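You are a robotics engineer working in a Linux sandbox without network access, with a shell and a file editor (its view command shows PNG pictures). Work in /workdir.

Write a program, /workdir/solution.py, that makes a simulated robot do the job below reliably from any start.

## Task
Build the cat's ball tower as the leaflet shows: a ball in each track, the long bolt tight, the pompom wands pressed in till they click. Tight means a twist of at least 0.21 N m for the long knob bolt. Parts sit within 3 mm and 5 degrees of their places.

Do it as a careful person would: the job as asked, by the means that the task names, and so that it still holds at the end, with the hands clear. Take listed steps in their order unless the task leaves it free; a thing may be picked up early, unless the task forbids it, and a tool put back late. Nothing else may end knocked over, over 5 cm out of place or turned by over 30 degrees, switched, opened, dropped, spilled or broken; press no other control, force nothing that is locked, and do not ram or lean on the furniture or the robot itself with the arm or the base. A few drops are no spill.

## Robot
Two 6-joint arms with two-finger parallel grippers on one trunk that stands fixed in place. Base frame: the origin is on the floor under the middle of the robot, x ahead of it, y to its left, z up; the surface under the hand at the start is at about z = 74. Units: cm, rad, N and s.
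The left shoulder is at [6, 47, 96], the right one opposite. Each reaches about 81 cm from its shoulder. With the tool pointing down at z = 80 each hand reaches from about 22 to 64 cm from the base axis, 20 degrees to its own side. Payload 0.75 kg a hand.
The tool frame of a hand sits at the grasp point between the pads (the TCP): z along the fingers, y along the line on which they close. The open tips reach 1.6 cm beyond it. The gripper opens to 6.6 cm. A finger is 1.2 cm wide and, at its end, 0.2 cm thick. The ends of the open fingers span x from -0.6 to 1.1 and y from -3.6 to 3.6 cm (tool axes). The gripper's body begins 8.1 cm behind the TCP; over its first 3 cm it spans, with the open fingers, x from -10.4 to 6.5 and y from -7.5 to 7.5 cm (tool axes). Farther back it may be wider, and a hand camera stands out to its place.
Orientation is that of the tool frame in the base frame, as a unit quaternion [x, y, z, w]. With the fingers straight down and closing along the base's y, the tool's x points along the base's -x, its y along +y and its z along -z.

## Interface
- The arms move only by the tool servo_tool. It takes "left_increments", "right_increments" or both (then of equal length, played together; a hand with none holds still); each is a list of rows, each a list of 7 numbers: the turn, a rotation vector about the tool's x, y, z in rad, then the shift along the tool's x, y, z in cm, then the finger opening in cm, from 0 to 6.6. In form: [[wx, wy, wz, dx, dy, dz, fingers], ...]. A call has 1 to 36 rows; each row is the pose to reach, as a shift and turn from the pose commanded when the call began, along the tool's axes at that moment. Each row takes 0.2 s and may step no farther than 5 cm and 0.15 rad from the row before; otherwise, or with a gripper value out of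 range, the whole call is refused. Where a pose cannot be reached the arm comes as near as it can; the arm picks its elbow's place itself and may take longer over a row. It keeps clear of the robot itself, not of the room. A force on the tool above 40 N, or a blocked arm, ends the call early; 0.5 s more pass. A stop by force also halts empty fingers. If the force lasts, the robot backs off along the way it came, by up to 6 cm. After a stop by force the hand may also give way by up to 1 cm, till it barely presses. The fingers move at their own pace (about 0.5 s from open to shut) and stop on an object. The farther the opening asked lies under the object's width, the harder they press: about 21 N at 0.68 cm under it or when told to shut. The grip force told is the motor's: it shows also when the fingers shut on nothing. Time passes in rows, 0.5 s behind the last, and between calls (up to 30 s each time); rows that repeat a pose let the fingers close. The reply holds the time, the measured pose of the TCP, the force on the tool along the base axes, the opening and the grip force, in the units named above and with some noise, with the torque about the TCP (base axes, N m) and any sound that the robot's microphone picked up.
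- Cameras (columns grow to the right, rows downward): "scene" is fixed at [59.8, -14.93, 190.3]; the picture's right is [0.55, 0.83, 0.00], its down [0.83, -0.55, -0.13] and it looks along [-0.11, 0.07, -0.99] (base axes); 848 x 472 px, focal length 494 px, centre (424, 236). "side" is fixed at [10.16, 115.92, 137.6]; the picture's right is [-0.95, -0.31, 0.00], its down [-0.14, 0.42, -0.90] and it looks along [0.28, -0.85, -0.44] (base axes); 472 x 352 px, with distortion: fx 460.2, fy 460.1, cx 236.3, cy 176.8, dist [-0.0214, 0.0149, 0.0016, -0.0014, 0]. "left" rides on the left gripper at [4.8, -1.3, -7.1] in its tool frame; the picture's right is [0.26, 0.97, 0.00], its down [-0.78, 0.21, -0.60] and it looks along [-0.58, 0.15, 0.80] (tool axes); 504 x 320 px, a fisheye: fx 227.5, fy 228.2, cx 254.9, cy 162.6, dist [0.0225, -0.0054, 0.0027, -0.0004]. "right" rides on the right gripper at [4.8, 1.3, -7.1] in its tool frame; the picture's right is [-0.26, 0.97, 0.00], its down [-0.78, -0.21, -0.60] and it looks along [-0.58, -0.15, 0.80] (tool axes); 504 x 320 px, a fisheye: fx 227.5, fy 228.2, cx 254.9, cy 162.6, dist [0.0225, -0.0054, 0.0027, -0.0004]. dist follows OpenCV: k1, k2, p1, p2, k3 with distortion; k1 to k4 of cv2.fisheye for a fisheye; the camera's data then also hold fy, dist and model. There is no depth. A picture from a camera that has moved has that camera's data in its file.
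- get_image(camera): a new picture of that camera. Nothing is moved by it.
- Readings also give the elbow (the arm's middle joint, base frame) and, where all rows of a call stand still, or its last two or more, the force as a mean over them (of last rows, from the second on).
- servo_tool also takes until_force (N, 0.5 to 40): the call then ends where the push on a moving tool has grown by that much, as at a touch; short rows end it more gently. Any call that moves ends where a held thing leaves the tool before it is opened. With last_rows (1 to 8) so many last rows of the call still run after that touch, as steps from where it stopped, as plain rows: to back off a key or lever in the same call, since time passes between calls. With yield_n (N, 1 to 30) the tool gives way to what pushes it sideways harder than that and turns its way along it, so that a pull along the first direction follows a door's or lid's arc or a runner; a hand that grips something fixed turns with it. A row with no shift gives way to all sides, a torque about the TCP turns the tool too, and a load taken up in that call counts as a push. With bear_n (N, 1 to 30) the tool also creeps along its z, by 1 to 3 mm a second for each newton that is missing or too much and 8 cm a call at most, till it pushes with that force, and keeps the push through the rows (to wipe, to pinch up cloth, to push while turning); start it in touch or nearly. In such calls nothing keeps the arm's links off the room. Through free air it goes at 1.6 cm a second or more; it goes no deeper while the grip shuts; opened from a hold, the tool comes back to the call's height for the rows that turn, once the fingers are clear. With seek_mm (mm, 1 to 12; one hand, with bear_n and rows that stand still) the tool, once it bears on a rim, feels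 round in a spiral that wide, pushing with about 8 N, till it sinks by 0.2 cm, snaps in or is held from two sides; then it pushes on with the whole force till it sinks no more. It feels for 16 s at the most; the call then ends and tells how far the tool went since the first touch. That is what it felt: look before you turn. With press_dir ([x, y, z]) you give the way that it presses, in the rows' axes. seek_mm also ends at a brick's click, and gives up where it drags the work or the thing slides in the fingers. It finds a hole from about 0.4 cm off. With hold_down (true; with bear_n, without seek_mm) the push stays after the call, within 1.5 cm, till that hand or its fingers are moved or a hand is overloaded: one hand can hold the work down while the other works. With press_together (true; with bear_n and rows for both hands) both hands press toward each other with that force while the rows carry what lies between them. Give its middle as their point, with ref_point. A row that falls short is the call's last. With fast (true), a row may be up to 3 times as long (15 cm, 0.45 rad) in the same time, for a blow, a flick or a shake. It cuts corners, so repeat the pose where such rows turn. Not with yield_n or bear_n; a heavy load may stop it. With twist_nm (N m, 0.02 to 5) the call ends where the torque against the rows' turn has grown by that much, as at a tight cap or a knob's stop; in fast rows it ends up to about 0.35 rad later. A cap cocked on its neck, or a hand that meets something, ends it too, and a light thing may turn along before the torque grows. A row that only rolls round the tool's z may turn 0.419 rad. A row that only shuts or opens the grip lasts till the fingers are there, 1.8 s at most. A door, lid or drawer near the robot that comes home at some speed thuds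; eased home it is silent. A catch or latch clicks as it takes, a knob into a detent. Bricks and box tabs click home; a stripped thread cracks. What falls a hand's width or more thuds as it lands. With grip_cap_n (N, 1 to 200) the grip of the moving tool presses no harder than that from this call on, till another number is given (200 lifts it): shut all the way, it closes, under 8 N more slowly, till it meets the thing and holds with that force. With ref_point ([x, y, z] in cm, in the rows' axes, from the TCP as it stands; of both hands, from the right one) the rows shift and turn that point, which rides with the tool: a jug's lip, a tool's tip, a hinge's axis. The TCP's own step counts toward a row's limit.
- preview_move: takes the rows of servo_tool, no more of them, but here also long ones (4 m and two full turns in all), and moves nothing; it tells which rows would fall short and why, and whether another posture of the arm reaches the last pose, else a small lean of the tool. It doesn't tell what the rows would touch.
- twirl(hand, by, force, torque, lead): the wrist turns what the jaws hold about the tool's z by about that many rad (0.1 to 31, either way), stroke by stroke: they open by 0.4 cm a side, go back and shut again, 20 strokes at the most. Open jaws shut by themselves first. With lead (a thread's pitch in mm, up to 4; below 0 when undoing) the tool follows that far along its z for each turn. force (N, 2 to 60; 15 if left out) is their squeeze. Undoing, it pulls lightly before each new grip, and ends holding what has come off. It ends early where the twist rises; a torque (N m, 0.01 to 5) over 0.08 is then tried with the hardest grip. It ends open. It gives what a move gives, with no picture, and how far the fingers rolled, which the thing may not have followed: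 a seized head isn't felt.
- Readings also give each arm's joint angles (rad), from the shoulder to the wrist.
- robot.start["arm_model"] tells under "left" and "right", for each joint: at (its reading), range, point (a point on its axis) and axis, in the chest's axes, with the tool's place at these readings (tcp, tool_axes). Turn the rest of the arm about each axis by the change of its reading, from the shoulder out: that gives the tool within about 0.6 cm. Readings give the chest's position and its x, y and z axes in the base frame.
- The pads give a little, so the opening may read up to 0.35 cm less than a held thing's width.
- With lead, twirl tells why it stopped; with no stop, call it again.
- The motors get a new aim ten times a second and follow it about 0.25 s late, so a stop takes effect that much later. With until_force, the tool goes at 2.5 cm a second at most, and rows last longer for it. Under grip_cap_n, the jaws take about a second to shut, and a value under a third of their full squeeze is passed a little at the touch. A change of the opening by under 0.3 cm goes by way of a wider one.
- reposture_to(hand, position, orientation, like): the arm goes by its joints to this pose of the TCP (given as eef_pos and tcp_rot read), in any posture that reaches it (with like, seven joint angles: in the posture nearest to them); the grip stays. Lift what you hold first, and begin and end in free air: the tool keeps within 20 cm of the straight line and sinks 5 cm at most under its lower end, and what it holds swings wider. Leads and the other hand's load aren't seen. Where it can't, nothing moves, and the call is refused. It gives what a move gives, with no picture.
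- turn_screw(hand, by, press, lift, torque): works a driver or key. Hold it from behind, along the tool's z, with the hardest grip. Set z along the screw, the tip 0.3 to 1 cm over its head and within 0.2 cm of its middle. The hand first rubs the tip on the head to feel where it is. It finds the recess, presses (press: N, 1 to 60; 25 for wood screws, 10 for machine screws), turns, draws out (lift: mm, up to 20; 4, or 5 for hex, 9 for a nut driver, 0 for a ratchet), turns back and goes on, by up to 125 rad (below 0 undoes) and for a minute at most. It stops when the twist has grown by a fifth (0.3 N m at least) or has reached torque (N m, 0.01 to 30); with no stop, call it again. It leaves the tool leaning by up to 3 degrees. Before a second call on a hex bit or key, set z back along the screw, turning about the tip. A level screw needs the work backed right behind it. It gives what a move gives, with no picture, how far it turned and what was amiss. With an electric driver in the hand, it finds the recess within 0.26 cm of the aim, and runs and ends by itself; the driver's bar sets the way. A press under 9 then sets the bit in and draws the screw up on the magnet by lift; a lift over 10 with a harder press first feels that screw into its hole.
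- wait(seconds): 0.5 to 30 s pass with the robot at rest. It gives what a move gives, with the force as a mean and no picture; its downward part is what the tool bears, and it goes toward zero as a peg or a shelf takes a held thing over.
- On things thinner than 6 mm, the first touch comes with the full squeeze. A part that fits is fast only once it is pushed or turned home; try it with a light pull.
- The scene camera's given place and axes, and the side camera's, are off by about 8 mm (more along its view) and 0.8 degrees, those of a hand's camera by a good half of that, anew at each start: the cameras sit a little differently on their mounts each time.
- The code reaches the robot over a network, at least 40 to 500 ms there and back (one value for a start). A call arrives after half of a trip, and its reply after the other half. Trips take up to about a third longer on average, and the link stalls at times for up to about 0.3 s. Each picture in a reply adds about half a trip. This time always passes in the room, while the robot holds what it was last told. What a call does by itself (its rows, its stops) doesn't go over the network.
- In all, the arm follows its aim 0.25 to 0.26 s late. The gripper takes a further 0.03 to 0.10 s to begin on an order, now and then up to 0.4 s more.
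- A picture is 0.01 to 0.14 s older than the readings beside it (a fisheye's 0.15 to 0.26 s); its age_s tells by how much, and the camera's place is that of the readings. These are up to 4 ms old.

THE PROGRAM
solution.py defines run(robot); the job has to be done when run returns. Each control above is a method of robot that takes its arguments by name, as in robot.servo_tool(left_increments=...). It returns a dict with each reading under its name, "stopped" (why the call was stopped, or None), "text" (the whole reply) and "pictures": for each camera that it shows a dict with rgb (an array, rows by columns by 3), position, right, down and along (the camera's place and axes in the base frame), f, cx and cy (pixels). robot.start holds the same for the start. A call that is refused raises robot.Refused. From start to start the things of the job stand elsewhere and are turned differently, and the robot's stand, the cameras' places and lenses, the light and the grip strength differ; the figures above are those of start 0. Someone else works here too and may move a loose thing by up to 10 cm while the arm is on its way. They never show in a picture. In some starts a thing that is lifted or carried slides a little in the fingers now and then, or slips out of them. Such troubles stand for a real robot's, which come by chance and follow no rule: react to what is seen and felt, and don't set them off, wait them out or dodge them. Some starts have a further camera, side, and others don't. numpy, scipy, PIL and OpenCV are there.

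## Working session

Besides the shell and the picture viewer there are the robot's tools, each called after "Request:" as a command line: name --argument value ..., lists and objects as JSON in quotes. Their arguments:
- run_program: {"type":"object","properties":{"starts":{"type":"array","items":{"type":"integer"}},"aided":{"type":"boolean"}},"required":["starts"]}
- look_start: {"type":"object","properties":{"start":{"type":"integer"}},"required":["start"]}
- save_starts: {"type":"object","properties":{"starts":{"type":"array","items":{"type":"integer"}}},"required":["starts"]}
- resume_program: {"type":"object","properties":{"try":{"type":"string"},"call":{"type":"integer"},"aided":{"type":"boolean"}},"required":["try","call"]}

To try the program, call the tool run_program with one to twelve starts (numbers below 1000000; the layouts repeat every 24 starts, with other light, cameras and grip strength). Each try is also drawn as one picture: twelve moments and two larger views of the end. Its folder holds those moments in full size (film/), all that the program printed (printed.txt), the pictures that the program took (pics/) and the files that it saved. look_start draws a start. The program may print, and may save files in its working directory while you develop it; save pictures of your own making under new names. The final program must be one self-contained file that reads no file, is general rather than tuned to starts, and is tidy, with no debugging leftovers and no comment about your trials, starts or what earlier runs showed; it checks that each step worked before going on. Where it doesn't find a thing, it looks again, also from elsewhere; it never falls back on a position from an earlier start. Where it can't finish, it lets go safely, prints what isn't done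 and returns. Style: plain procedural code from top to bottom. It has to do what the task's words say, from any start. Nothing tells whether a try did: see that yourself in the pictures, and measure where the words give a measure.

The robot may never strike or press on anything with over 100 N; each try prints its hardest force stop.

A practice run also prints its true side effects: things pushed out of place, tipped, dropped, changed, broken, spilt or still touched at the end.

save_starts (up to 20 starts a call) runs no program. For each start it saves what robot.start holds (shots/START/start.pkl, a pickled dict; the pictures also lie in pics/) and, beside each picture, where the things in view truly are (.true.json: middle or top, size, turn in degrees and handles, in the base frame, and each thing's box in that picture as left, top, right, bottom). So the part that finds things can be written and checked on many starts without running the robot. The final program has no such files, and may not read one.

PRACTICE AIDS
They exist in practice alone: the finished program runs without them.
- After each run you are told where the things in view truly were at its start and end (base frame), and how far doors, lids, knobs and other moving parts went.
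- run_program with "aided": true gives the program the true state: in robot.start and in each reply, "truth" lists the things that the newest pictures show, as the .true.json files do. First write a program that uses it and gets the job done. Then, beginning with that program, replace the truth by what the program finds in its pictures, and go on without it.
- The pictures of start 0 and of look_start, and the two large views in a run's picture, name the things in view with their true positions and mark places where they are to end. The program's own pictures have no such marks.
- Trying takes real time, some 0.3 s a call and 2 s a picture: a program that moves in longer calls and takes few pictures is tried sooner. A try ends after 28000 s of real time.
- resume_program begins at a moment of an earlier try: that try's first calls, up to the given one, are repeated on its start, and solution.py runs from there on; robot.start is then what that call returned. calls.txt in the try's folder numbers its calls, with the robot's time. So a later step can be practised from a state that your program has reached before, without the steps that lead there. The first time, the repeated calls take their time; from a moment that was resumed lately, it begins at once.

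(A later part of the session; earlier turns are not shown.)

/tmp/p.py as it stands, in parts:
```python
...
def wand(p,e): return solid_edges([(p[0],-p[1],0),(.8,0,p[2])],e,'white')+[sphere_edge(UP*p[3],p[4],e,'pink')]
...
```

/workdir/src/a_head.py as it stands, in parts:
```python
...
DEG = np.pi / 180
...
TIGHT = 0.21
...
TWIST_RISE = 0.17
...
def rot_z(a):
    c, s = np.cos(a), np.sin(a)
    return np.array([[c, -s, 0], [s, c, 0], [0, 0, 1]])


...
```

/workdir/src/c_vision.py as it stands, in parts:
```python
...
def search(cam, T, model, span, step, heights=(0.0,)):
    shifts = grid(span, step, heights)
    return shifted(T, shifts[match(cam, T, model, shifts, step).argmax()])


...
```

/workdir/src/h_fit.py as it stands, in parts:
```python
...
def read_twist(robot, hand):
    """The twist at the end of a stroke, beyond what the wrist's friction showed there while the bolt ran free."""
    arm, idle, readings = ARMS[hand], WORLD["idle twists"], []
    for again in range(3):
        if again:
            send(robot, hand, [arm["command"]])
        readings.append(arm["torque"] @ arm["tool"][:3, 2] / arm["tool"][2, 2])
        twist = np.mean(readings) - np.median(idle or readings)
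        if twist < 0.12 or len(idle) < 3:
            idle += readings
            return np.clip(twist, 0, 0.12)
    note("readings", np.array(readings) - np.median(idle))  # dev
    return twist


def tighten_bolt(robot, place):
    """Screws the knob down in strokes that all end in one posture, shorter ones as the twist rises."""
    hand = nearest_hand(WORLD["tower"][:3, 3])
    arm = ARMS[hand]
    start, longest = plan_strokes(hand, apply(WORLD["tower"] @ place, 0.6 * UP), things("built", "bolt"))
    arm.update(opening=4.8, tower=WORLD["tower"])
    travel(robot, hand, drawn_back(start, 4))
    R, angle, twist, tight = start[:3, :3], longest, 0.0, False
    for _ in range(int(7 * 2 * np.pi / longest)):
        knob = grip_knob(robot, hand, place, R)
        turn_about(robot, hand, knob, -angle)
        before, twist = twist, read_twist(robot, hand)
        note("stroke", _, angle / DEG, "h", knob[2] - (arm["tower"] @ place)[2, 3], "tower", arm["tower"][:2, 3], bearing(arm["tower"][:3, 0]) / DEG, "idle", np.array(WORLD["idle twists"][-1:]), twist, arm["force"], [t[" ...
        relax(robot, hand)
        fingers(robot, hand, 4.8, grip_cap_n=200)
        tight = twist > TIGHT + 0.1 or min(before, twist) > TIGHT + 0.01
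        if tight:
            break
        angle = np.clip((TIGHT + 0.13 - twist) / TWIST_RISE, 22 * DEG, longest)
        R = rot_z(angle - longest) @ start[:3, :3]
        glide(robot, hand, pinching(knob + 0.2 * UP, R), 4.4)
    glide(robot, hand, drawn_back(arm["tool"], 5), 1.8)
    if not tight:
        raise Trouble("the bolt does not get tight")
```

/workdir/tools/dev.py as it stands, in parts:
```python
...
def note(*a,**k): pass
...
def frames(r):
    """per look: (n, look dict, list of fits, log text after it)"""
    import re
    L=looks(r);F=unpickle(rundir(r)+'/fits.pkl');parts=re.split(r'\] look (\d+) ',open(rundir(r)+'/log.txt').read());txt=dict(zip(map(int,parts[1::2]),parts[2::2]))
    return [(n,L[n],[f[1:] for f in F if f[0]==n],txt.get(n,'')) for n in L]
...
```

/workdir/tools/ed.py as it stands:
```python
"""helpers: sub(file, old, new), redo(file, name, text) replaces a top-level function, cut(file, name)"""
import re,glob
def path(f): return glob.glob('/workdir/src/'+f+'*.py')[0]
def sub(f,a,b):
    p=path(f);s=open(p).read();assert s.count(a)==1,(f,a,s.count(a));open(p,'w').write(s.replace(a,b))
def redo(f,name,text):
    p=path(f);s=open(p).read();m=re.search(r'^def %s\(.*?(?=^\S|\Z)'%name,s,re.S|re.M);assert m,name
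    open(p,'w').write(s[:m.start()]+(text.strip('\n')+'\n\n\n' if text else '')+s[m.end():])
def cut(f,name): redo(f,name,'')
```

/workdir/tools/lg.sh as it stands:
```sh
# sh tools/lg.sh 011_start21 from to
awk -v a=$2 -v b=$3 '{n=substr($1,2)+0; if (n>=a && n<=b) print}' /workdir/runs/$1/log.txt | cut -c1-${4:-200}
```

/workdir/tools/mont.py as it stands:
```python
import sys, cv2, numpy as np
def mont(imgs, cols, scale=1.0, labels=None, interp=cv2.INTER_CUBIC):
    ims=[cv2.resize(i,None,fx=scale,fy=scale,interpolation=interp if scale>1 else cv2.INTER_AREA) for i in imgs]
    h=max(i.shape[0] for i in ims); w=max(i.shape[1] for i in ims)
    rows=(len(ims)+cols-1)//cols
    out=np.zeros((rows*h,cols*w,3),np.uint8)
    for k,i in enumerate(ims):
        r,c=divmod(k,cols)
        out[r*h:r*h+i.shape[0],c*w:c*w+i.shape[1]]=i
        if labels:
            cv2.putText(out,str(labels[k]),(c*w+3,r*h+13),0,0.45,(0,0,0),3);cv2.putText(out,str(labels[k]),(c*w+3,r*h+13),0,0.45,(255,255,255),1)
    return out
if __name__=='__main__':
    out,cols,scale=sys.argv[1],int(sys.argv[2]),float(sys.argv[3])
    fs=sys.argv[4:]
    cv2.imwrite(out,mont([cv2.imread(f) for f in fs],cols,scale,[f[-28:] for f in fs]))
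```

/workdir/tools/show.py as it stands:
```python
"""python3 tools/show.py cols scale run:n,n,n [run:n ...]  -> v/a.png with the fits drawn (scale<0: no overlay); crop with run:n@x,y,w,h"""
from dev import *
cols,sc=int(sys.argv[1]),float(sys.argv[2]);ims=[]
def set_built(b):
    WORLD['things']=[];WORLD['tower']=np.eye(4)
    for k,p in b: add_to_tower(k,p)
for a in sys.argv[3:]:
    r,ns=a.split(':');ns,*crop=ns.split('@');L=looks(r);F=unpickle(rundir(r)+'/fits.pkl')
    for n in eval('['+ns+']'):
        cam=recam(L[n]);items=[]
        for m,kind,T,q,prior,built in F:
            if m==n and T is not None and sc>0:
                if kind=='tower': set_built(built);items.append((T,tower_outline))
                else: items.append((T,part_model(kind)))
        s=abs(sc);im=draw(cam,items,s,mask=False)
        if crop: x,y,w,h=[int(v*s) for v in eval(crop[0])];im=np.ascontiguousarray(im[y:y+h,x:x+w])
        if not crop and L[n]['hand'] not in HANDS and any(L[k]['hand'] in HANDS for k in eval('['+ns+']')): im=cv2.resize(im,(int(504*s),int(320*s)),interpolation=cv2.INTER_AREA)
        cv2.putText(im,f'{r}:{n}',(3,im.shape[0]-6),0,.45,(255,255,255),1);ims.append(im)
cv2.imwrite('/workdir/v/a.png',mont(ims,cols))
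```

View /workdir/v/a.png

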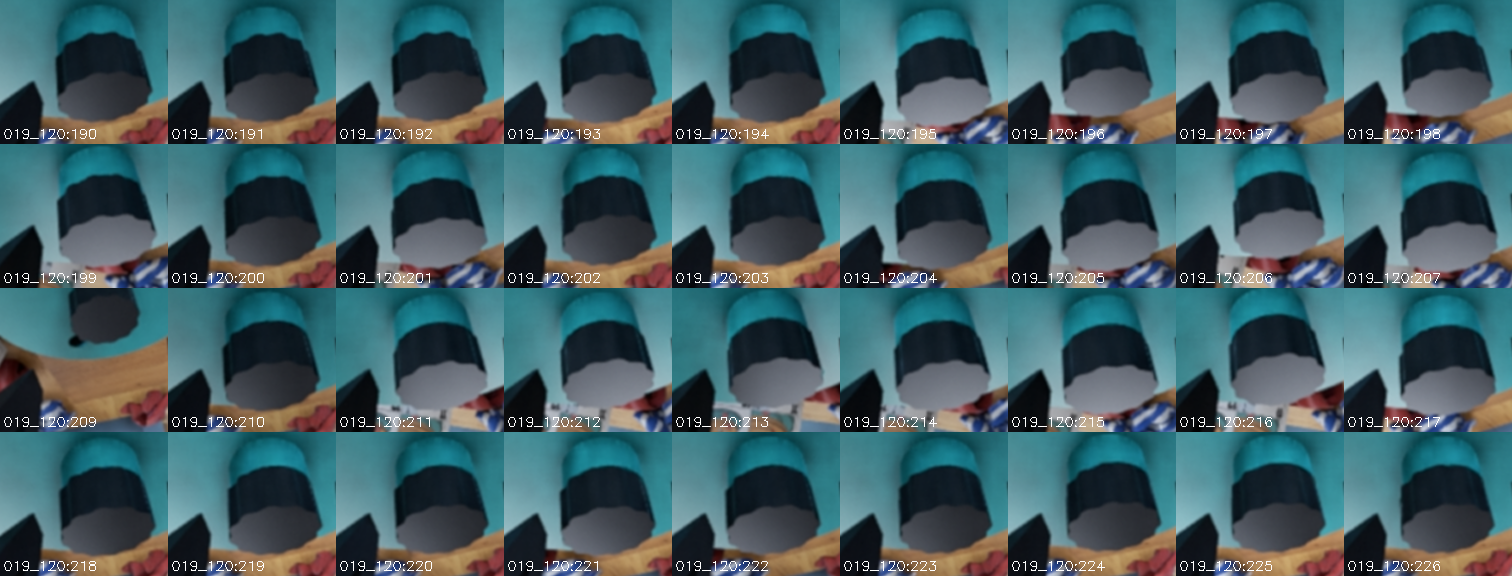

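```bash
cd /workdir && cat > /tmp/e.py <<'E'
import sys; sys.path.insert(0,'tools')
from ed import *
sub('h','np.median(idle or readings)','np.median(idle[:14] or readings)')
sub('h','''    """Screws the knob down in strokes that all end in one posture, shorter ones as the twist rises."""''','''    """Screws the knob down in strokes that end in one posture, shorter ones as the twist rises.

    Once the fingers slip over the knob's ribs, the ends vary, as only a finger on a rib's flank shows the whole twist.
    """''')
sub('h','''    R, angle, twist, tight = start[:3, :3], longest, 0.0, False
    for _ in range(''','''    R, angle, twists, tight = start[:3, :3], longest, [0.0], False
    for stroke in range(''')
sub('h','''        before, twist = twist, read_twist(robot, hand)
        note("stroke", _,''','''        twists.append(read_twist(robot, hand))
        twist = twists[-1]  # dev
        note("stroke", stroke,''')
sub('h','''        tight = twist > TIGHT + 0.1 or min(before, twist) > TIGHT + 0.01
''','''        second, most = sorted(twists[-9:])[-2:]
        tight = most > TIGHT + 0.1 or second > TIGHT + 0.02
''')
sub('h','''(TIGHT + 0.13 - twist) / TWIST_RISE, 22 * DEG, longest)
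        R = rot_z(angle - longest) @''','''(TIGHT + 0.13 - most) / TWIST_RISE, 22 * DEG, longest)
        slipping = most > 0.15 and twists[-1] < most
        R = rot_z(angle - longest + slipping * (stroke % 5) * 6 * DEG) @''')
E
python3 /tmp/e.py; sed -n '/^def tighten_bolt/,$p' src/h_fit.py | grep -v "# dev"; sh tools/lg.sh 019_start121 742 790 140 | grep -v "trim\|tilt\|grip\|survey" | head -40
```

```text
def tighten_bolt(robot, place):
    """Screws the knob down in strokes that end in one posture, shorter ones as the twist rises.

    Once the fingers slip over the knob's ribs, the ends vary, as only a finger on a rib's flank shows the whole twist.
    """
    hand = nearest_hand(WORLD["tower"][:3, 3])
    arm = ARMS[hand]
    start, longest = plan_strokes(hand, apply(WORLD["tower"] @ place, 0.6 * UP), things("built", "bolt"))
    arm.update(opening=4.8, tower=WORLD["tower"])
    travel(robot, hand, drawn_back(start, 4))
    R, angle, twists, tight = start[:3, :3], longest, [0.0], False
    for stroke in range(int(7 * 2 * np.pi / longest)):
        knob = grip_knob(robot, hand, place, R)
        turn_about(robot, hand, knob, -angle)
        twists.append(read_twist(robot, hand))
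        relax(robot, hand)
        fingers(robot, hand, 4.8, grip_cap_n=200)
        second, most = sorted(twists[-9:])[-2:]
        tight = most > TIGHT + 0.1 or second > TIGHT + 0.02
        if tight:
            break
        angle = np.clip((TIGHT + 0.13 - most) / TWIST_RISE, 22 * DEG, longest)
        slipping = most > 0.15 and twists[-1] < most
        R = rot_z(angle - longest + slipping * (stroke % 5) * 6 * DEG) @ start[:3, :3]
        glide(robot, hand, pinching(knob + 0.2 * UP, R), 4.4)
    glide(robot, hand, drawn_back(arm["tool"], 5), 1.8)
    if not tight:
        raise Trouble("the bolt does not get tight")


[742 1517s] look 190 scene
[742 1517s]   fit tower q 0.93 [53.71 -2.05 76.49] axis [-0.01 -0.01  1.  ] 
[742 1517s] pick wand right [ 56.01 -22.61  76.6 ] 13.81 lean 52.0 z 0.55 
[744 1524s] look 191 right
[744 1524s]   fit wand q 0.84 [ 54.83 -21.16  77.92] axis [-0.   -0.05  1.  ] [-0.19 -1.55  1.32  3.37 -0.42  0.02]
[744 1524s]   fit wand q 0.84 [ 54.83 -21.16  77.92] axis [-0.   -0.05  1.  ] [-1.19  1.45  1.32  3.37 -0.42  0.02]
[746 1527s] look 192 right
[746 1527s]   fit wand q 0.85 [ 54.81 -21.2   77.7 ] axis [-0.01 -0.05  1.  ] [-0.02 -0.04 -0.22 -0.07 -0.26 -0.22]
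[748 1530s] look 193 right
[748 1530s]   fit wand q 0.78 [ 54.83 -21.27  77.61] axis [-0.01 -0.04  1.  ] [ 0.02 -0.07 -0.09 -0.95  0.04 -0.13]
[751 1535s] gap wand 1.42
[753 1538s] look 194 right
[753 1538s]   fit wand q 0.75 [ 54.84 -21.23  82.62] axis [-0.01 -0.01  1.  ] [-0.01 -0.02  0.13 -1.44  0.48 -0.01]
[753 1538s] placing 9.56
[753 1538s] route right 119 0.91
[755 1543s] look 195 right
[755 1543s]   fit wand q 0.73 [55.74  5.   98.97] axis [-0.05 -0.04  1.  ] [ 0.05  0.07 -0.08  2.24 -1.89  0.03]
[755 1543s]   fit tower q 0.4 [59.47 -1.46 73.9 ] axis [ 0.01 -0.    1.  ] [ 6.75 -2.42 -2.9   0.14  0.3  -2.16]
[755 1543s] TROUBLE the tower is not where it was 
[756 1546s] route right 119 0.48
[758 1550s] look 196 scene
[758 1550s]   fit tower q 0.92 [53.21 -0.55 76.49] axis [-0.01 -0.01  1.  ] 
[758 1550s] placing 7.29
[758 1550s] route right 119 0.94
[760 1556s] look 197 right
[760 1556s]   fit wand q 0.71 [55.84  3.72 99.13] axis [-0.01  0.01  1.  ] [-0.02 -0.03  0.01 -0.5  -0.24  0.  ]
[760 1556s]   fit tower q 0.39 [59.09 -2.25 74.5 ] axis [ 0.   -0.01  1.  ] [ 5.88 -1.7  -2.3   0.4   0.25 -4.14]
[760 1556s] TROUBLE the tower is not where it was 
[760 1556s] route right 119 0.66
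[762 1561s] look 198 scene
[762 1561s]   fit tower q 0.92 [53.21 -0.55 76.49] axis [-0.01 -0.01  1.  ] 
[762 1561s] set down 0.6 [ 40.45 -23.48  77.  ]
[768 1578s] look 199 scene
[768 1578s]   fit tower q 0.92 [53.22 -0.55 76.48] axis [-0.01 -0.01  1.  ] 
[768 1578s] pick wand right [ 39.62 -22.19  75.38] 7.15 lean 108.0 z -0.9 lying
[770 1584s] look 200 right
[770 1584s]   fit wand q 0.83 [ 39.7  -24.17  76.28] axis [ 0.97 -0.22  0.11] [ 0.83  0.27  0.9  -0.35 -2.1  -4.61]
[770 1584s]   fit wand q 0.83 [ 39.7  -24.17  76.28] axis [ 0.97 -0.22  0.11] [ 0.08 -1.98  0.9  -0.35 -2.1  -4.61]
[770 1584s] cups 0 7.39 -0.9
[772 1588s] look 201 right
```

```bash
cd /workdir && sh tools/lg.sh 019_start127 134 420 135 | grep -E "part wide|error|TROUBLE|meeting|view|pick|!!|threaded|seat|gap|set down|placing" | head -70
```

```text
[134 232s] TROUBLE the wide is not where it was seen 
[137 239s] pick wide left [56.09 32.72 76.36] 6.81 lean 0.0 z -0.85 
[147 254s] gap wide 0.18
[149 256s] placing 0.41
[151 264s] view [-16.06 -18.39  21.8 ]
[154 267s]    part wide foot [-0.02 -0.49  7.48] axis [-3.88 -3.23] yaw 4.4 F [ 4.1 -4.1  3.3]
[157 271s]    part wide foot [0.14 0.25 4.48] axis [-0.06 -0.31] yaw -0.19 F [ 3.9 -3.3  2.8]
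[174 285s]    part wide foot [ 0.05 -0.01  3.94] axis [-2.31  2.02] yaw -0.12 F [-8.2  9.9  5.7]
[174 285s]   error [ 0.05  0.07 -0.  ]
[176 287s]    part wide foot [-0.2 -0.   4.9] axis [-0.28 -0.41] yaw -0.4 F [-0.2  1.1 -7.2]
[179 290s]    part wide foot [ 0.06 -0.09  4.64] axis [0.12 0.17] yaw 0.23 F [ 3.5 -3.   2.2]
[197 305s]    part wide foot [0.15 0.07 3.85] axis [-1.33  1.06] yaw -0.25 F [-5.7  6.6  4.1]
[197 305s]   error [ 0.09  0.11 -0.  ]
[199 307s]    part wide foot [0.08 0.05 4.98] axis [ 0.41 -0.97] yaw -0.08 F [-0.8  2.2 -7.1]
[202 310s]    part wide foot [0.01 0.15 4.32] axis [0.04 0.08] yaw 0.29 F [ 4.6 -3.4  2.5]
[219 324s]    part wide foot [ 0.1  -0.13  3.95] axis [-2.3   1.94] yaw -0.23 F [-4.7  5.3  5.1]
[219 324s]   error [ 0.04  0.05 -0.  ]
[221 326s]    part wide foot [-0.04 -0.13  5.35] axis [-0.62  0.12] yaw -0.03 F [-1.5  0.7 -7.2]
[224 330s]    part wide foot [0.11 0.12 4.47] axis [-0.  -0.1] yaw -0.23 F [-4.2  3.4  0.9]
[240 343s]    part wide foot [0.26 0.24 3.9 ] axis [-0.86  1.22] yaw -0.57 F [-4.5  3.5  4.1]
[240 343s]   error [ 0.04  0.05 -0.  ]
[242 345s]    part wide foot [0.18 0.22 5.31] axis [ 0.64 -0.32] yaw -0.27 F [-0.5  1.6 -7.4]
[245 348s]    part wide foot [0.14 0.13 4.57] axis [-0.43  0.29] yaw 0.68 F [-0.9 -0.7  1.7]
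[265 365s]    part wide foot [-0.06  0.04  3.85] axis [-1.57  1.13] yaw 0.16 F [0.8 1.1 4.6]
[265 365s]   error [ 0.09  0.11 -0.  ]
[267 367s]    part wide foot [-0.23  0.08  5.06] axis [ 0.32 -0.97] yaw -0.62 F [-2.6  2.  -7.2]
[270 370s]    part wide foot [0.15 0.15 4.47] axis [-0.02 -0.02] yaw 1.17 F [-1.  -0.4  1.6]
[290 387s]    part wide foot [ 0.36 -0.09  3.96] axis [-1.71  2.28] yaw -0.63 F [-13.5  14.4   4. ]
[290 387s]   error [ 0.03  0.04 -0.  ]
[292 389s]    part wide foot [ 0.22 -0.06  5.11] axis [0.4  0.03] yaw -0.51 F [-1.1  1.7 -8.1]
[295 392s]    part wide foot [-0.02 -0.    4.62] axis [-0.38 -0.15] yaw -0.33 F [ 3.8 -2.   3.8]
[309 404s]    part wide foot [0.1  0.28 3.89] axis [-2.03  1.33] yaw 0.15 F [-13.3  11.7   2.7]
[309 404s]   error [ 0.07  0.09 -0.  ]
[311 406s]    part wide foot [0.03 0.27 5.3 ] axis [-0.23 -0.69] yaw -0.57 F [ 7.3 -8.  -5.4]
[314 409s]    part wide foot [0.07 0.2  4.31] axis [ 0.3  -0.05] yaw 0.64 F [-0.8  1.   2.2]
[327 419s]    part wide foot [ 0.05 -0.12  3.94] axis [-2.48  2.79] yaw -0.19 F [ 9.3 -9.2  6.7]
[327 419s]   error [ 0.08  0.09 -0.  ]
[329 421s]    part wide foot [-0.03 -0.13  4.98] axis [ 0.15 -0.01] yaw -0.3 F [ 1.1 -1.4 -6.8]
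[329 421s] TROUBLE the wide does not go into its place 
[333 431s] set down 0.88 [56.84 42.12 77.19]
[341 454s] seat wide [-0.15 -0.01  0.7 ] 0.59 0.31 0.16
[341 454s] pick wide left [55.66 32.19 76.25] 6.64 lean 0.0 z -0.85 
[351 471s] gap wide 0.18
[352 473s]   !! servo_tool {'stopped': 'stopped in row 7 (left hand): the held thing left the tool; the commanded pose is now the measu
[352 473s] TROUBLE a part slipped out of the fingers 
[357 486s] seat wide [-0.16  0.04  0.76] 0.66 3.61 0.18
[357 486s] pick wide left [55.69 32.08 76.36] 12.95 lean 0.0 z -0.85 
[368 504s] gap wide 0.18
[370 507s] placing 0.37
[372 515s] view [-10.47 -21.23  22.49]
[375 518s]    part wide foot [0.45 0.73 7.12] axis [-0.3   1.53] yaw 3.76 F [ 3.1 -3.4  3.5]
[378 521s]    part wide foot [0.05 0.   4.48] axis [-0.27 -0.07] yaw 0.67 F [ 4.  -4.3  3. ]
[386 528s]    part wide foot [-0.    0.11  3.31] axis [ 0.2  -0.23] yaw -0.56 F [-10.5   8.9  -0.1]
[386 528s] threaded wide 0
[391 535s] seat wide [-0.11 -0.09  0.15] 0.1 2.23 0.88
[394 544s] pick post left [46.3  12.84 76.75] 1.91 lean 31.0 z 0.8 
[404 562s] gap post 1.44
[406 564s] placing 0.35
[420 579s] threaded post 0
```

```bash
cd /workdir && sh tools/lg.sh 019_start127 0 200 150 | grep -E "seat|STATE|look (3[0-9]|4[0-9])|fit wide|threaded" ; sh tools/lg.sh 019_start127 372 392 150 | grep -E "look"; python3 tools/show.py 3 1.1 019_121:195,197,196 019_127:37,38,39
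```

```text
[15 39s] STATE 0
[42 77s] threaded post 0
[47 84s] seat post [0.02 0.03 0.05] 0.05 0.42 0.78
[47 84s] STATE 1
[74 121s] threaded post 0
[79 129s] seat post [ 0.03  0.05 -0.04] 0.02 0.35 0.64
[79 129s] STATE 2
[91 151s] look 30 left
[93 157s] look 31 left
[95 159s] look 32 left
[105 167s] look 33 left
[105 167s] threaded post 0
[110 174s] look 34 left
[110 174s] seat post [-0.08  0.11  0.06] 0.05 0.68 0.81
[110 174s] STATE 3
[112 179s] look 35 scene
[114 196s] look 36 left
[116 199s] look 37 left
[121 206s] look 38 left
[123 210s] look 39 left
[125 212s] look 40 left
[131 222s] look 41 scene
[131 222s] STATE 4
[132 222s] look 42 scene
[134 232s] look 43 left
[134 232s]   fit wide q 0.31 [56.56 35.9  74.8 ] axis [-0.1   0.12  0.99] [ 0.47  3.18 -1.56 -8.35 -2.53 48.59]
[137 239s] look 44 scene
[139 246s] look 45 left
[139 246s]   fit wide q 0.94 [56.13 32.35 76.91] axis [-0.    0.01  1.  ] [ 0.04 -0.37  0.54  0.07 -0.65 -3.84]
[141 248s] look 46 left
[141 248s]   fit wide q 0.93 [56.21 32.37 76.87] axis [0. 0. 1.] [ 0.08  0.02 -0.04  0.14  0.09  0.16]
[143 250s] look 47 left
[143 250s]   fit wide q 0.91 [56.24 32.41 76.85] axis [0.01 0.01 1.  ] [ 0.02  0.04 -0.01 -0.23  0.5  -0.04]
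[149 256s] look 48 left
[149 256s]   fit wide q 0.96 [56.62 33.08 81.41] axis [ 0.03 -0.01  1.  ] [ 0.43  0.64 -0.11  0.78  0.66  4.97]
[152 264s] look 49 right
[154 267s]   fit wide q 0.87 [-0.15 -0.6   9.47] axis [-0.07 -0.06  1.  ] [-0.26 -0.55  0.04  2.96 -3.15  4.36]
[157 271s]   fit wide q 0.93 [0.14 0.24 6.48] axis [-0.   -0.01  1.  ] [ 0.09  0.23 -0.03  0.06 -0.04 -0.24]
[174 285s]   fit wide q 0.91 [-0.03  0.06  5.94] axis [-0.04  0.04  1.  ] [-0.01  0.07  0.46 -2.11 -2.18 -0.34]
[176 287s]   fit wide q 0.92 [-0.21 -0.02  6.9 ] axis [-0.   -0.01  1.  ] [ 0.02 -0.07 -0.51  2.    1.86 -0.06]
[179 290s]   fit wide q 0.95 [ 0.06 -0.08  6.64] axis [0. 0. 1.] [-0.   -0.03  0.03  0.11  0.16  0.22]
[197 305s]   fit wide q 0.91 [0.1  0.11 5.85] axis [-0.02  0.02  1.  ] [ 0.01  0.1   0.34 -1.78 -1.65 -0.32]
[199 307s]   fit wide q 0.92 [0.09 0.01 6.98] axis [ 0.01 -0.02  1.  ] [-0.02 -0.12 -0.35  1.7   1.61  0.19]
[373 515s] look 87 right
[375 518s] look 88 right
[378 521s] look 89 right
[386 528s] look 90 right
[391 535s] look 91 right
```

View /workdir/v/a.png

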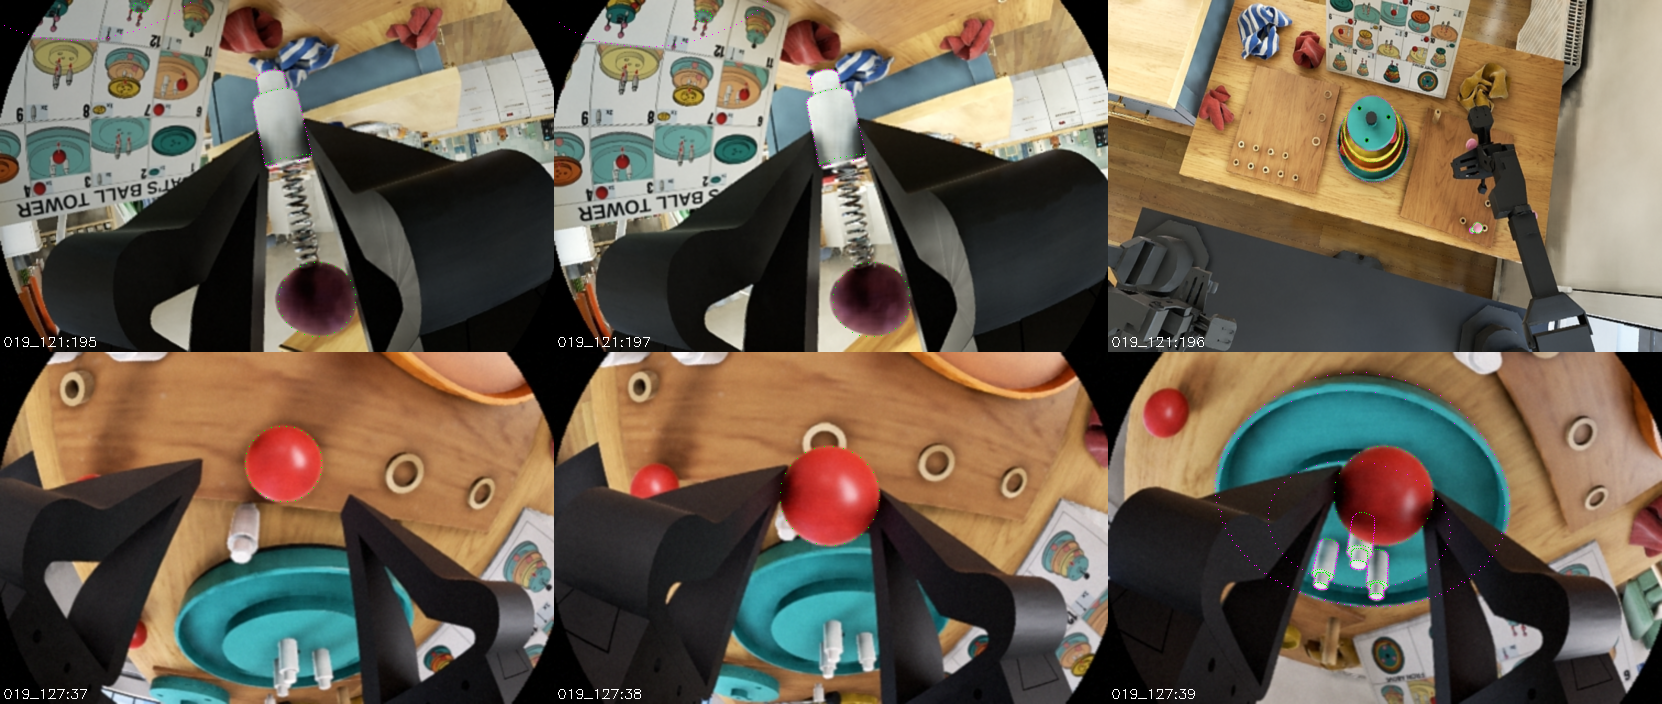

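```bash
cd /workdir && cat > tools/t.py <<'E'
from dev import *
import re
rows=[]
for d in sorted(glob.glob('runs/01[4-79]_start*')):
    txt=open(d+'/log.txt').read()
    for m in re.finditer(r'gap wand.*?(?=gap wand|STATE|\Z)',txt,re.S):
        t=m.group(0)
        if 'placing' not in t: continue
        t=t[t.index('placing'):];t=t.split('TROUBLE')[0]
        g=re.search(r'grip \[.*?\] \[(.*?)\]',t)
        if not g: continue
        lean=np.arccos(-float(g.group(1).split()[2]))/DEG
        rows.append((lean,d[5:],re.findall(r'fit tower q ([\d.]+)',t)[:5],re.findall(r'threaded wand (\d)',t),'snap' in t))
rows.sort();print(len(rows))
for r in rows[-22:]: print('%.0f'%r[0],*r[1:])
E
python3 tools/t.py; python3 tools/show.py 3 1.6 019_127:49,51,52,87,89,90@90,0,330,260
```

```text
113
36 017_start110 ['0.83', '0.9', '0.91', '0.89'] ['0'] True
38 017_start109 ['0.93', '0.89', '0.92', '0.91'] ['0'] True
39 019_start121 ['0.86', '0.99', '0.93'] ['0'] True
40 016_start79 ['0.89', '0.98', '0.9', '0.82', '0.88'] ['2'] True
40 016_start92 ['0.89', '0.82', '0.86', '0.87'] ['0'] True
41 016_start72 ['0.88', '0.93', '0.84', '0.87'] ['0'] True
41 017_start98 ['0.77', '0.77', '0.81'] ['0'] True
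41 019_start120 ['0.86', '0.86', '0.85'] ['0'] True
41 019_start121 ['0.92', '0.86', '0.78', '0.88', '0.86'] ['0'] True
42 015_start49 [] [] False
44 015_start49 [] [] False
44 016_start79 [] [] False
46 016_start92 ['0.78', '0.86', '0.81'] ['0'] True
47 014_start44 ['0.89', '0.89', '0.9', '0.87', '0.9'] ['0'] True
47 015_start49 ['0.91', '0.91', '0.86', '0.93'] ['0'] True
47 019_start136 ['0.89', '0.93', '0.93'] ['0'] True
48 019_start140 ['0.87', '0.88', '0.9'] ['0'] True
49 019_start127 ['0.91', '0.85', '0.92', '0.81'] ['0'] True
49 016_start79 ['0.86', '0.86', '0.86', '0.83', '0.86'] ['6'] True
50 015_start49 ['0.88', '0.87', '0.81', '0.88', '0.86'] ['0'] True
52 017_start97 ['0.88', '0.86', '0.8', '0.82', '0.86'] ['1'] True
52 019_start121 ['0.4'] [] False
```

View /workdir/v/a.png

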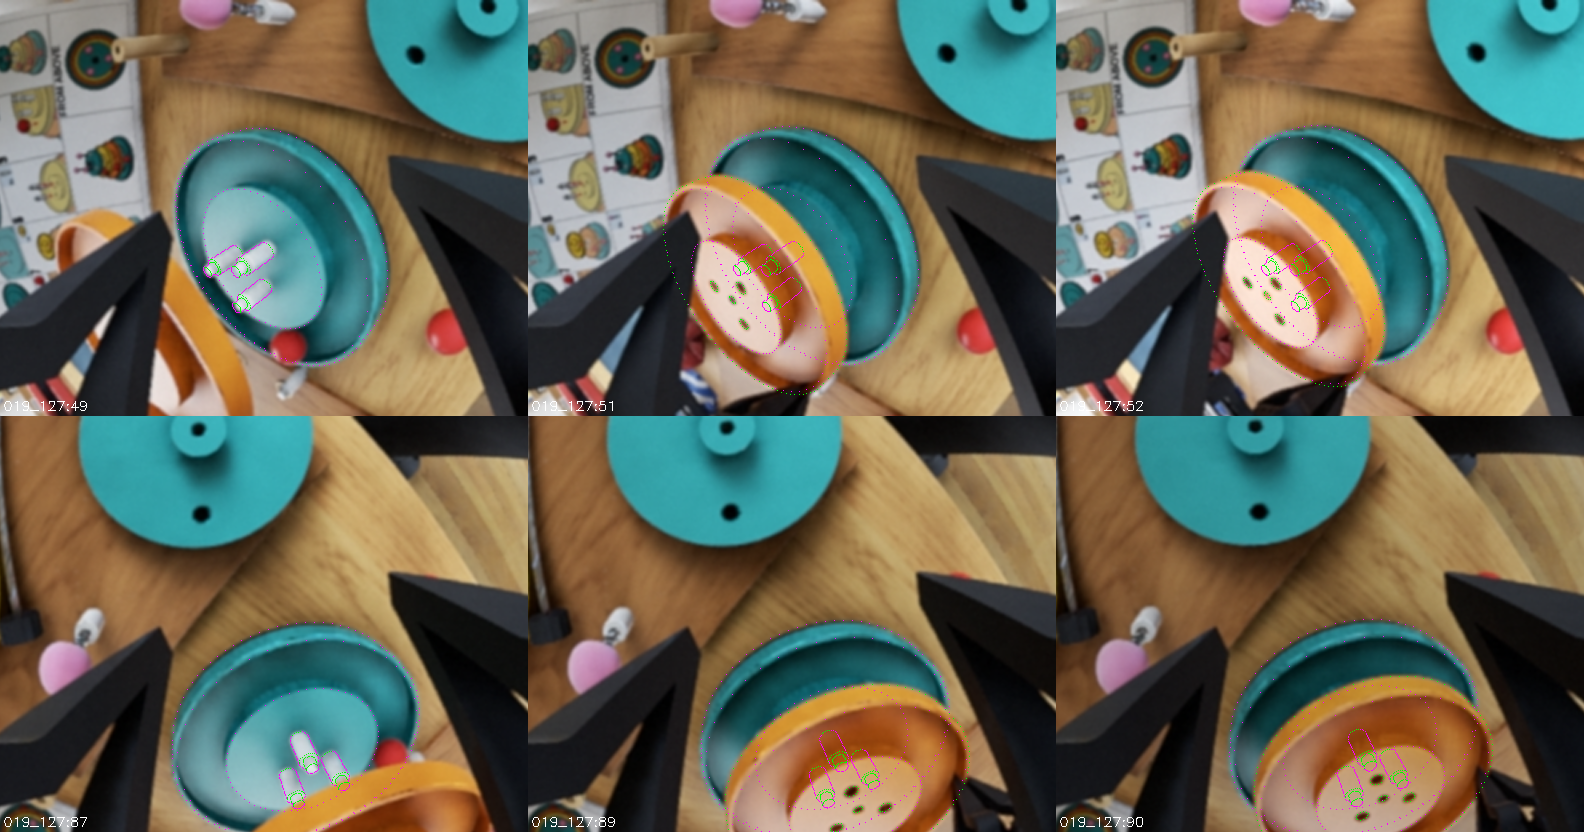

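```bash
cd /workdir && cat > tools/t.py <<'E'
from dev import *
import re
out=[]
for d in sorted(glob.glob('runs/01[2-79]_start*')):
    txt=open(d+'/log.txt').read()
    if 'STATE 16' not in txt: continue
    txt=txt[txt.index('STATE 16'):]
    for m in re.finditer(r'meeting.*?(gap wand [\d.]+|TROUBLE[^\n]*)',txt,re.S):
        t=m.group(0);n=re.findall(r'look (\d+) ',t);g=re.search(r'grip (\[.*?\] \[.*?\])',txt[m.end():])
        print(d[5:],n[-4:],re.findall(r'fit wand q ([\d.]+)',t)[-3:],m.group(1),g and g.group(1))
E
python3 tools/t.py
```

```text
015_start49 ['209', '210', '211', '212'] ['0.73', '0.79', '0.67'] gap wand 1.44 [ 0.16 -0.02 -0.73] [0.86 0.01 0.51]
015_start49 ['215', '216', '217', '218'] ['0.64', '0.55', '0.51'] gap wand 1.44 [-0.01 -0.    0.46] [-0.68 -0.01 -0.73]
015_start49 ['221', '222', '223', '224'] ['0.69', '0.78', '0.69'] gap wand 1.44 [ 0.62  0.09 -0.98] [0.86 0.01 0.51]
015_start49 ['227', '228', '229', '230'] ['0.66', '0.62', '0.57'] gap wand 1.44 [ 0.   -0.11  0.64] [-0.74  0.   -0.67]
015_start49 ['238', '239', '240', '241'] ['0.7', '0.68', '0.41'] TROUBLE the fingers do not get to the wand  [-0.03  0.01 -0.77] [-1.   -0.01  0.01]
015_start49 ['249', '250', '251', '252'] ['0.66', '0.63', '0.45'] gap wand 0.0 [ 0.15 -0.   -0.73] [-0.77  0.   -0.63]
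015_start49 ['254', '255', '256', '257'] ['0.64', '0.66', '0.39'] TROUBLE the wand has gone from under the hand  [-0.08 -0.19  0.38] [-0.71  0.01 -0.7 ]
015_start49 ['284', '285', '286', '287'] ['0.63', '0.65', '0.61'] TROUBLE the fingers do not get to the wand  [-0.15  0.   -0.66] [-1.   -0.01  0.01]
015_start49 ['290', '291', '292', '293'] ['0.71', '0.64', '0.37'] gap wand 1.66 [-0.4   0.06  0.69] [-0.61  0.02 -0.79]
016_start79 ['203', '204', '205', '206'] ['0.71', '0.79', '0.71'] gap wand 1.45 [-0.03 -0.09 -0.93] [0.88 0.   0.48]
016_start79 ['209', '210', '211', '212'] ['0.72', '0.66', '0.61'] gap wand 1.42 [-0.08  0.05  0.32] [-0.75  0.   -0.66]
016_start92 ['246', '247', '248', '249'] ['0.64', '0.64', '0.57'] gap wand 1.42 [-0.03 -0.13  0.53] [-0.65  0.   -0.76]
019_start121 ['205', '206', '207', '208'] ['0.53', '0.56', '0.48'] gap wand 1.42 [0.   0.11 0.47] [-0.65  0.01 -0.76]
019_start124 ['223', '224', '225', '226'] ['0.76', '0.8', '0.72'] gap wand 1.43 [ 0.01 -0.07 -0.86] [0.49 0.   0.87]
019_start124 [] [] TROUBLE a part slipped out of the fingers  [-0.34 -0.    0.74] [ 0.88  0.   -0.48]
019_start124 ['239', '240', '241', '242'] ['0.75', '0.73', '0.65'] gap wand 1.45 [-0.05 -0.08  0.46] [-0.54  0.01 -0.84]
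019_start136 ['251', '252', '253', '254'] ['0.74', '0.75', '0.69'] gap wand 1.43 [-0.05 -0.07 -0.86] [0.84 0.02 0.54]
019_start136 ['256'] ['0.72'] TROUBLE the arm was stopped on its way  [-0.14 -0.01 -0.9 ] [-0.96  0.01  0.29]
019_start136 ['264', '265', '266', '267'] ['0.48', '0.49', '0.36'] gap wand 1.14 None
```

```bash
cd /workdir && for r in 121 133 137 139 141 129 134 136; do echo == $r; grep -E "pick bolt|set down|gap bolt|TROUBLE.*bolt|STATE (0|15|tighten)$|in view 0.[0-4]|stuck" runs/019_start$r/log.txt | cut -c1-110; done; sh tools/lg.sh 019_start124 815 905 140 | grep -E "pick|route|!!|TROUBLE|set down|grip|meeting"
```

```text
== 121
[15 46s] pick bolt left [64.45 12.98 75.97] 8.55 lean 65.0 z -3.0 lying
[34 84s] gap bolt 0.46
[36 86s] set down -16.53 [33.33 51.71 76.65]
[40 110s] STATE 0
[514 1029s] STATE 15
[517 1038s] pick bolt left [33.1  51.78 75.98] 5.23 lean 53.0 z -14.3 lying
[530 1065s] gap bolt 0.46
[579 1145s] STATE tighten
[762 1561s] set down 0.6 [ 40.45 -23.48  77.  ]
== 133
[15 39s] STATE 0
[589 911s] STATE 15
[592 919s] pick bolt right [64.55 -2.36 75.98] 42.52 lean 90.0 z -8.0 lying
[594 925s] TROUBLE the right hand cannot get at the bolt 
[597 932s] pick bolt left [64.51 -1.42 75.98] 106.0 lean lying
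[616 958s] gap bolt 0.48
[618 960s] set down -44.76 [ 53.4  -61.08  76.47]
[622 983s] TROUBLE the bolt does not come to sit well in a hand 
[625 990s] pick bolt right [ 60.08 -59.    75.69] 4.57 lean 58.0 z -14.3 lying
[637 1008s] gap bolt 0.48
[691 1075s] STATE tighten
== 137
[26 55s] STATE 0
[600 934s] STATE 15
[603 943s] pick bolt right [ 45.69 -36.27  75.86] 15.36 lean 90.0 z -10.0 lying
[618 964s] gap bolt 0.49
[620 966s] set down -44.21 [ 51.72 -58.11  76.46]
[624 991s] TROUBLE the bolt does not come to sit well in a hand 
[627 999s] pick bolt right [ 57.55 -49.85  75.99] 4.98 lean 58.0 z -14.3 lying
[641 1019s] gap bolt 0.49
[670 1056s]   in view 0.4
[692 1088s] STATE tighten
== 139
[15 42s] pick bolt right [ 59.63 -17.09  75.95] 2.65 lean 90.0 z -6.0 lying
[34 74s] gap bolt 0.44
[36 76s] set down -21.96 [ 52.57 -57.35  77.62]
[40 99s] STATE 0
[545 983s] STATE 15
[548 992s] pick bolt right [ 59.29 -58.51  75.95] 5.77 lean 58.0 z -14.3 lying
[563 1018s] gap bolt 0.48
[607 1092s] STATE tighten
== 141
[15 39s] pick bolt right [ 69.04 -20.22  75.96] 4.27 lean 118.0 z -3.0 lying
[35 67s] gap bolt 0.46
[37 69s] set down -25.62 [ 35.24 -14.77  77.06]
[41 86s] STATE 0
[674 1090s] STATE 15
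[677 1099s] pick bolt right [ 36.23 -11.85  75.91] 5.67 lean 64.0 z -14.3 lying
[692 1117s] gap bolt 0.43
[741 1177s] STATE tighten
== 129
[15 47s] STATE 0
[587 1177s] STATE 15
[590 1188s] pick bolt right [ 68.66 -34.16  75.71] 13.2 lean 90.0 z -12.0 lying
[604 1214s] gap bolt 0.48
[606 1216s] set down -44.34 [ 58.52 -52.58  76.44]
[610 1239s] TROUBLE the bolt does not come to sit well in a hand 
[613 1247s] pick bolt right [ 57.97 -63.7   75.88] 4.76 lean 58.0 z -14.3 lying
[628 1276s] gap bolt 0.48
[641 1305s]   in view 0.3
[641 1305s] TROUBLE the bolt is not to be seen over the tower 
[645 1324s] set down 0.54 [ 58.52 -51.45  77.49]
[653 1352s] pick bolt right [ 58.21 -64.35  75.8 ] 4.43 lean 58.0 z -14.3 lying
[669 1380s] gap bolt 0.48
[716 1459s] STATE tighten
== 134
[28 64s] STATE 0
[616 974s] STATE 15
[619 984s] pick bolt right [ 65.08 -23.45  75.91] 10.95 lean 90.0 z -4.5 lying
[631 1005s] gap bolt 3.2
[632 1007s] TROUBLE the fingers missed the bolt 
[636 1016s] pick bolt right [ 65.94 -23.58  76.01] 17.91 lean 90.0 z -4.5 lying
[653 1040s] gap bolt 0.45
[655 1042s] set down -44.51 [ 58.79 -44.62  76.62]
[659 1065s] TROUBLE the bolt does not come to sit well in a hand 
[662 1071s] pick bolt right [ 53.37 -53.11  76.01] 5.14 lean 58.0 z -14.3 lying
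[678 1095s] gap bolt 0.47
[721 1150s] STATE tighten
== 136
[26 61s] STATE 0
[595 1040s] STATE 15
[598 1052s] pick bolt right [ 72.15 -27.13  75.86] 19.17 lean 90.0 z -4.5 lying
[603 1065s] TROUBLE the bolt has gone from under the hand 
[606 1073s] pick bolt right [ 74.71 -26.76  75.89] 28.21 lean 90.0 z -10.0 lying
[626 1103s] gap bolt 0.48
[628 1105s] set down -44.82 [ 60.74 -38.84  77.2 ]
[633 1133s] TROUBLE the bolt does not come to sit well in a hand 
[636 1140s] pick bolt right [ 61.27 -52.4   76.01] 5.28 lean 58.0 z -14.3 lying
[651 1165s] gap bolt 0.48
[698 1231s] STATE tighten
[934 1701s] set down 0.99 [60.34 21.28 76.43]
[820 1530s]   grip [0.   0.01 0.33] [-0.55  0.   -0.83]
[821 1533s]   !! servo_tool {'heard': 'snap'}
[826 1543s] pick wand right [ 60.53 -49.85  75.09] 12.08 lean 90.0 z 0.7 lying
[838 1563s]   grip [-0.19 -0.04  0.71] [-1.   -0.01  0.01]
[838 1563s] meeting 15.21 [38.17 10.43 85.41]
[838 1563s] route right 119 0.51
[841 1578s]   grip [-0.2  -0.04  0.73] [-1.   -0.01  0.01]
[855 1601s]   grip [ 0.01 -0.07 -0.86] [0.49 0.   0.87]
[855 1601s] meeting 9.52 [29.45 11.32 87.69]
[855 1601s] route left 119 5.15
[855 1601s] route left 119 3.19
[855 1601s] route left 119 5.24
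[856 1605s]   !! servo_tool {'stopped': 'stopped in row 10 (left hand): the held thing left the tool; the commanded pose is now the measured
[856 1605s] TROUBLE a part slipped out of the fingers 
[861 1617s] pick wand left [50.81  8.08 75.47] 21.02 lean 75.0 z 0.7 lying
[874 1638s]   grip [-0.34 -0.    0.74] [ 0.88  0.   -0.48]
[874 1638s] set down -36.54 [50.97  7.04 76.75]
[878 1651s] TROUBLE the wand does not come to sit well in a hand 
[882 1659s] pick wand left [50.25  7.43 75.3 ] 11.31 lean 108.0 z -0.9 lying
[897 1682s]   grip [ 0.06 -0.01 -0.96] [ 0.95 -0.    0.32]
[897 1682s] meeting 9.35 [29.15 -7.14 93.74]
[900 1694s]   grip [ 0.12 -0.03 -0.96] [0.95 0.   0.32]
```

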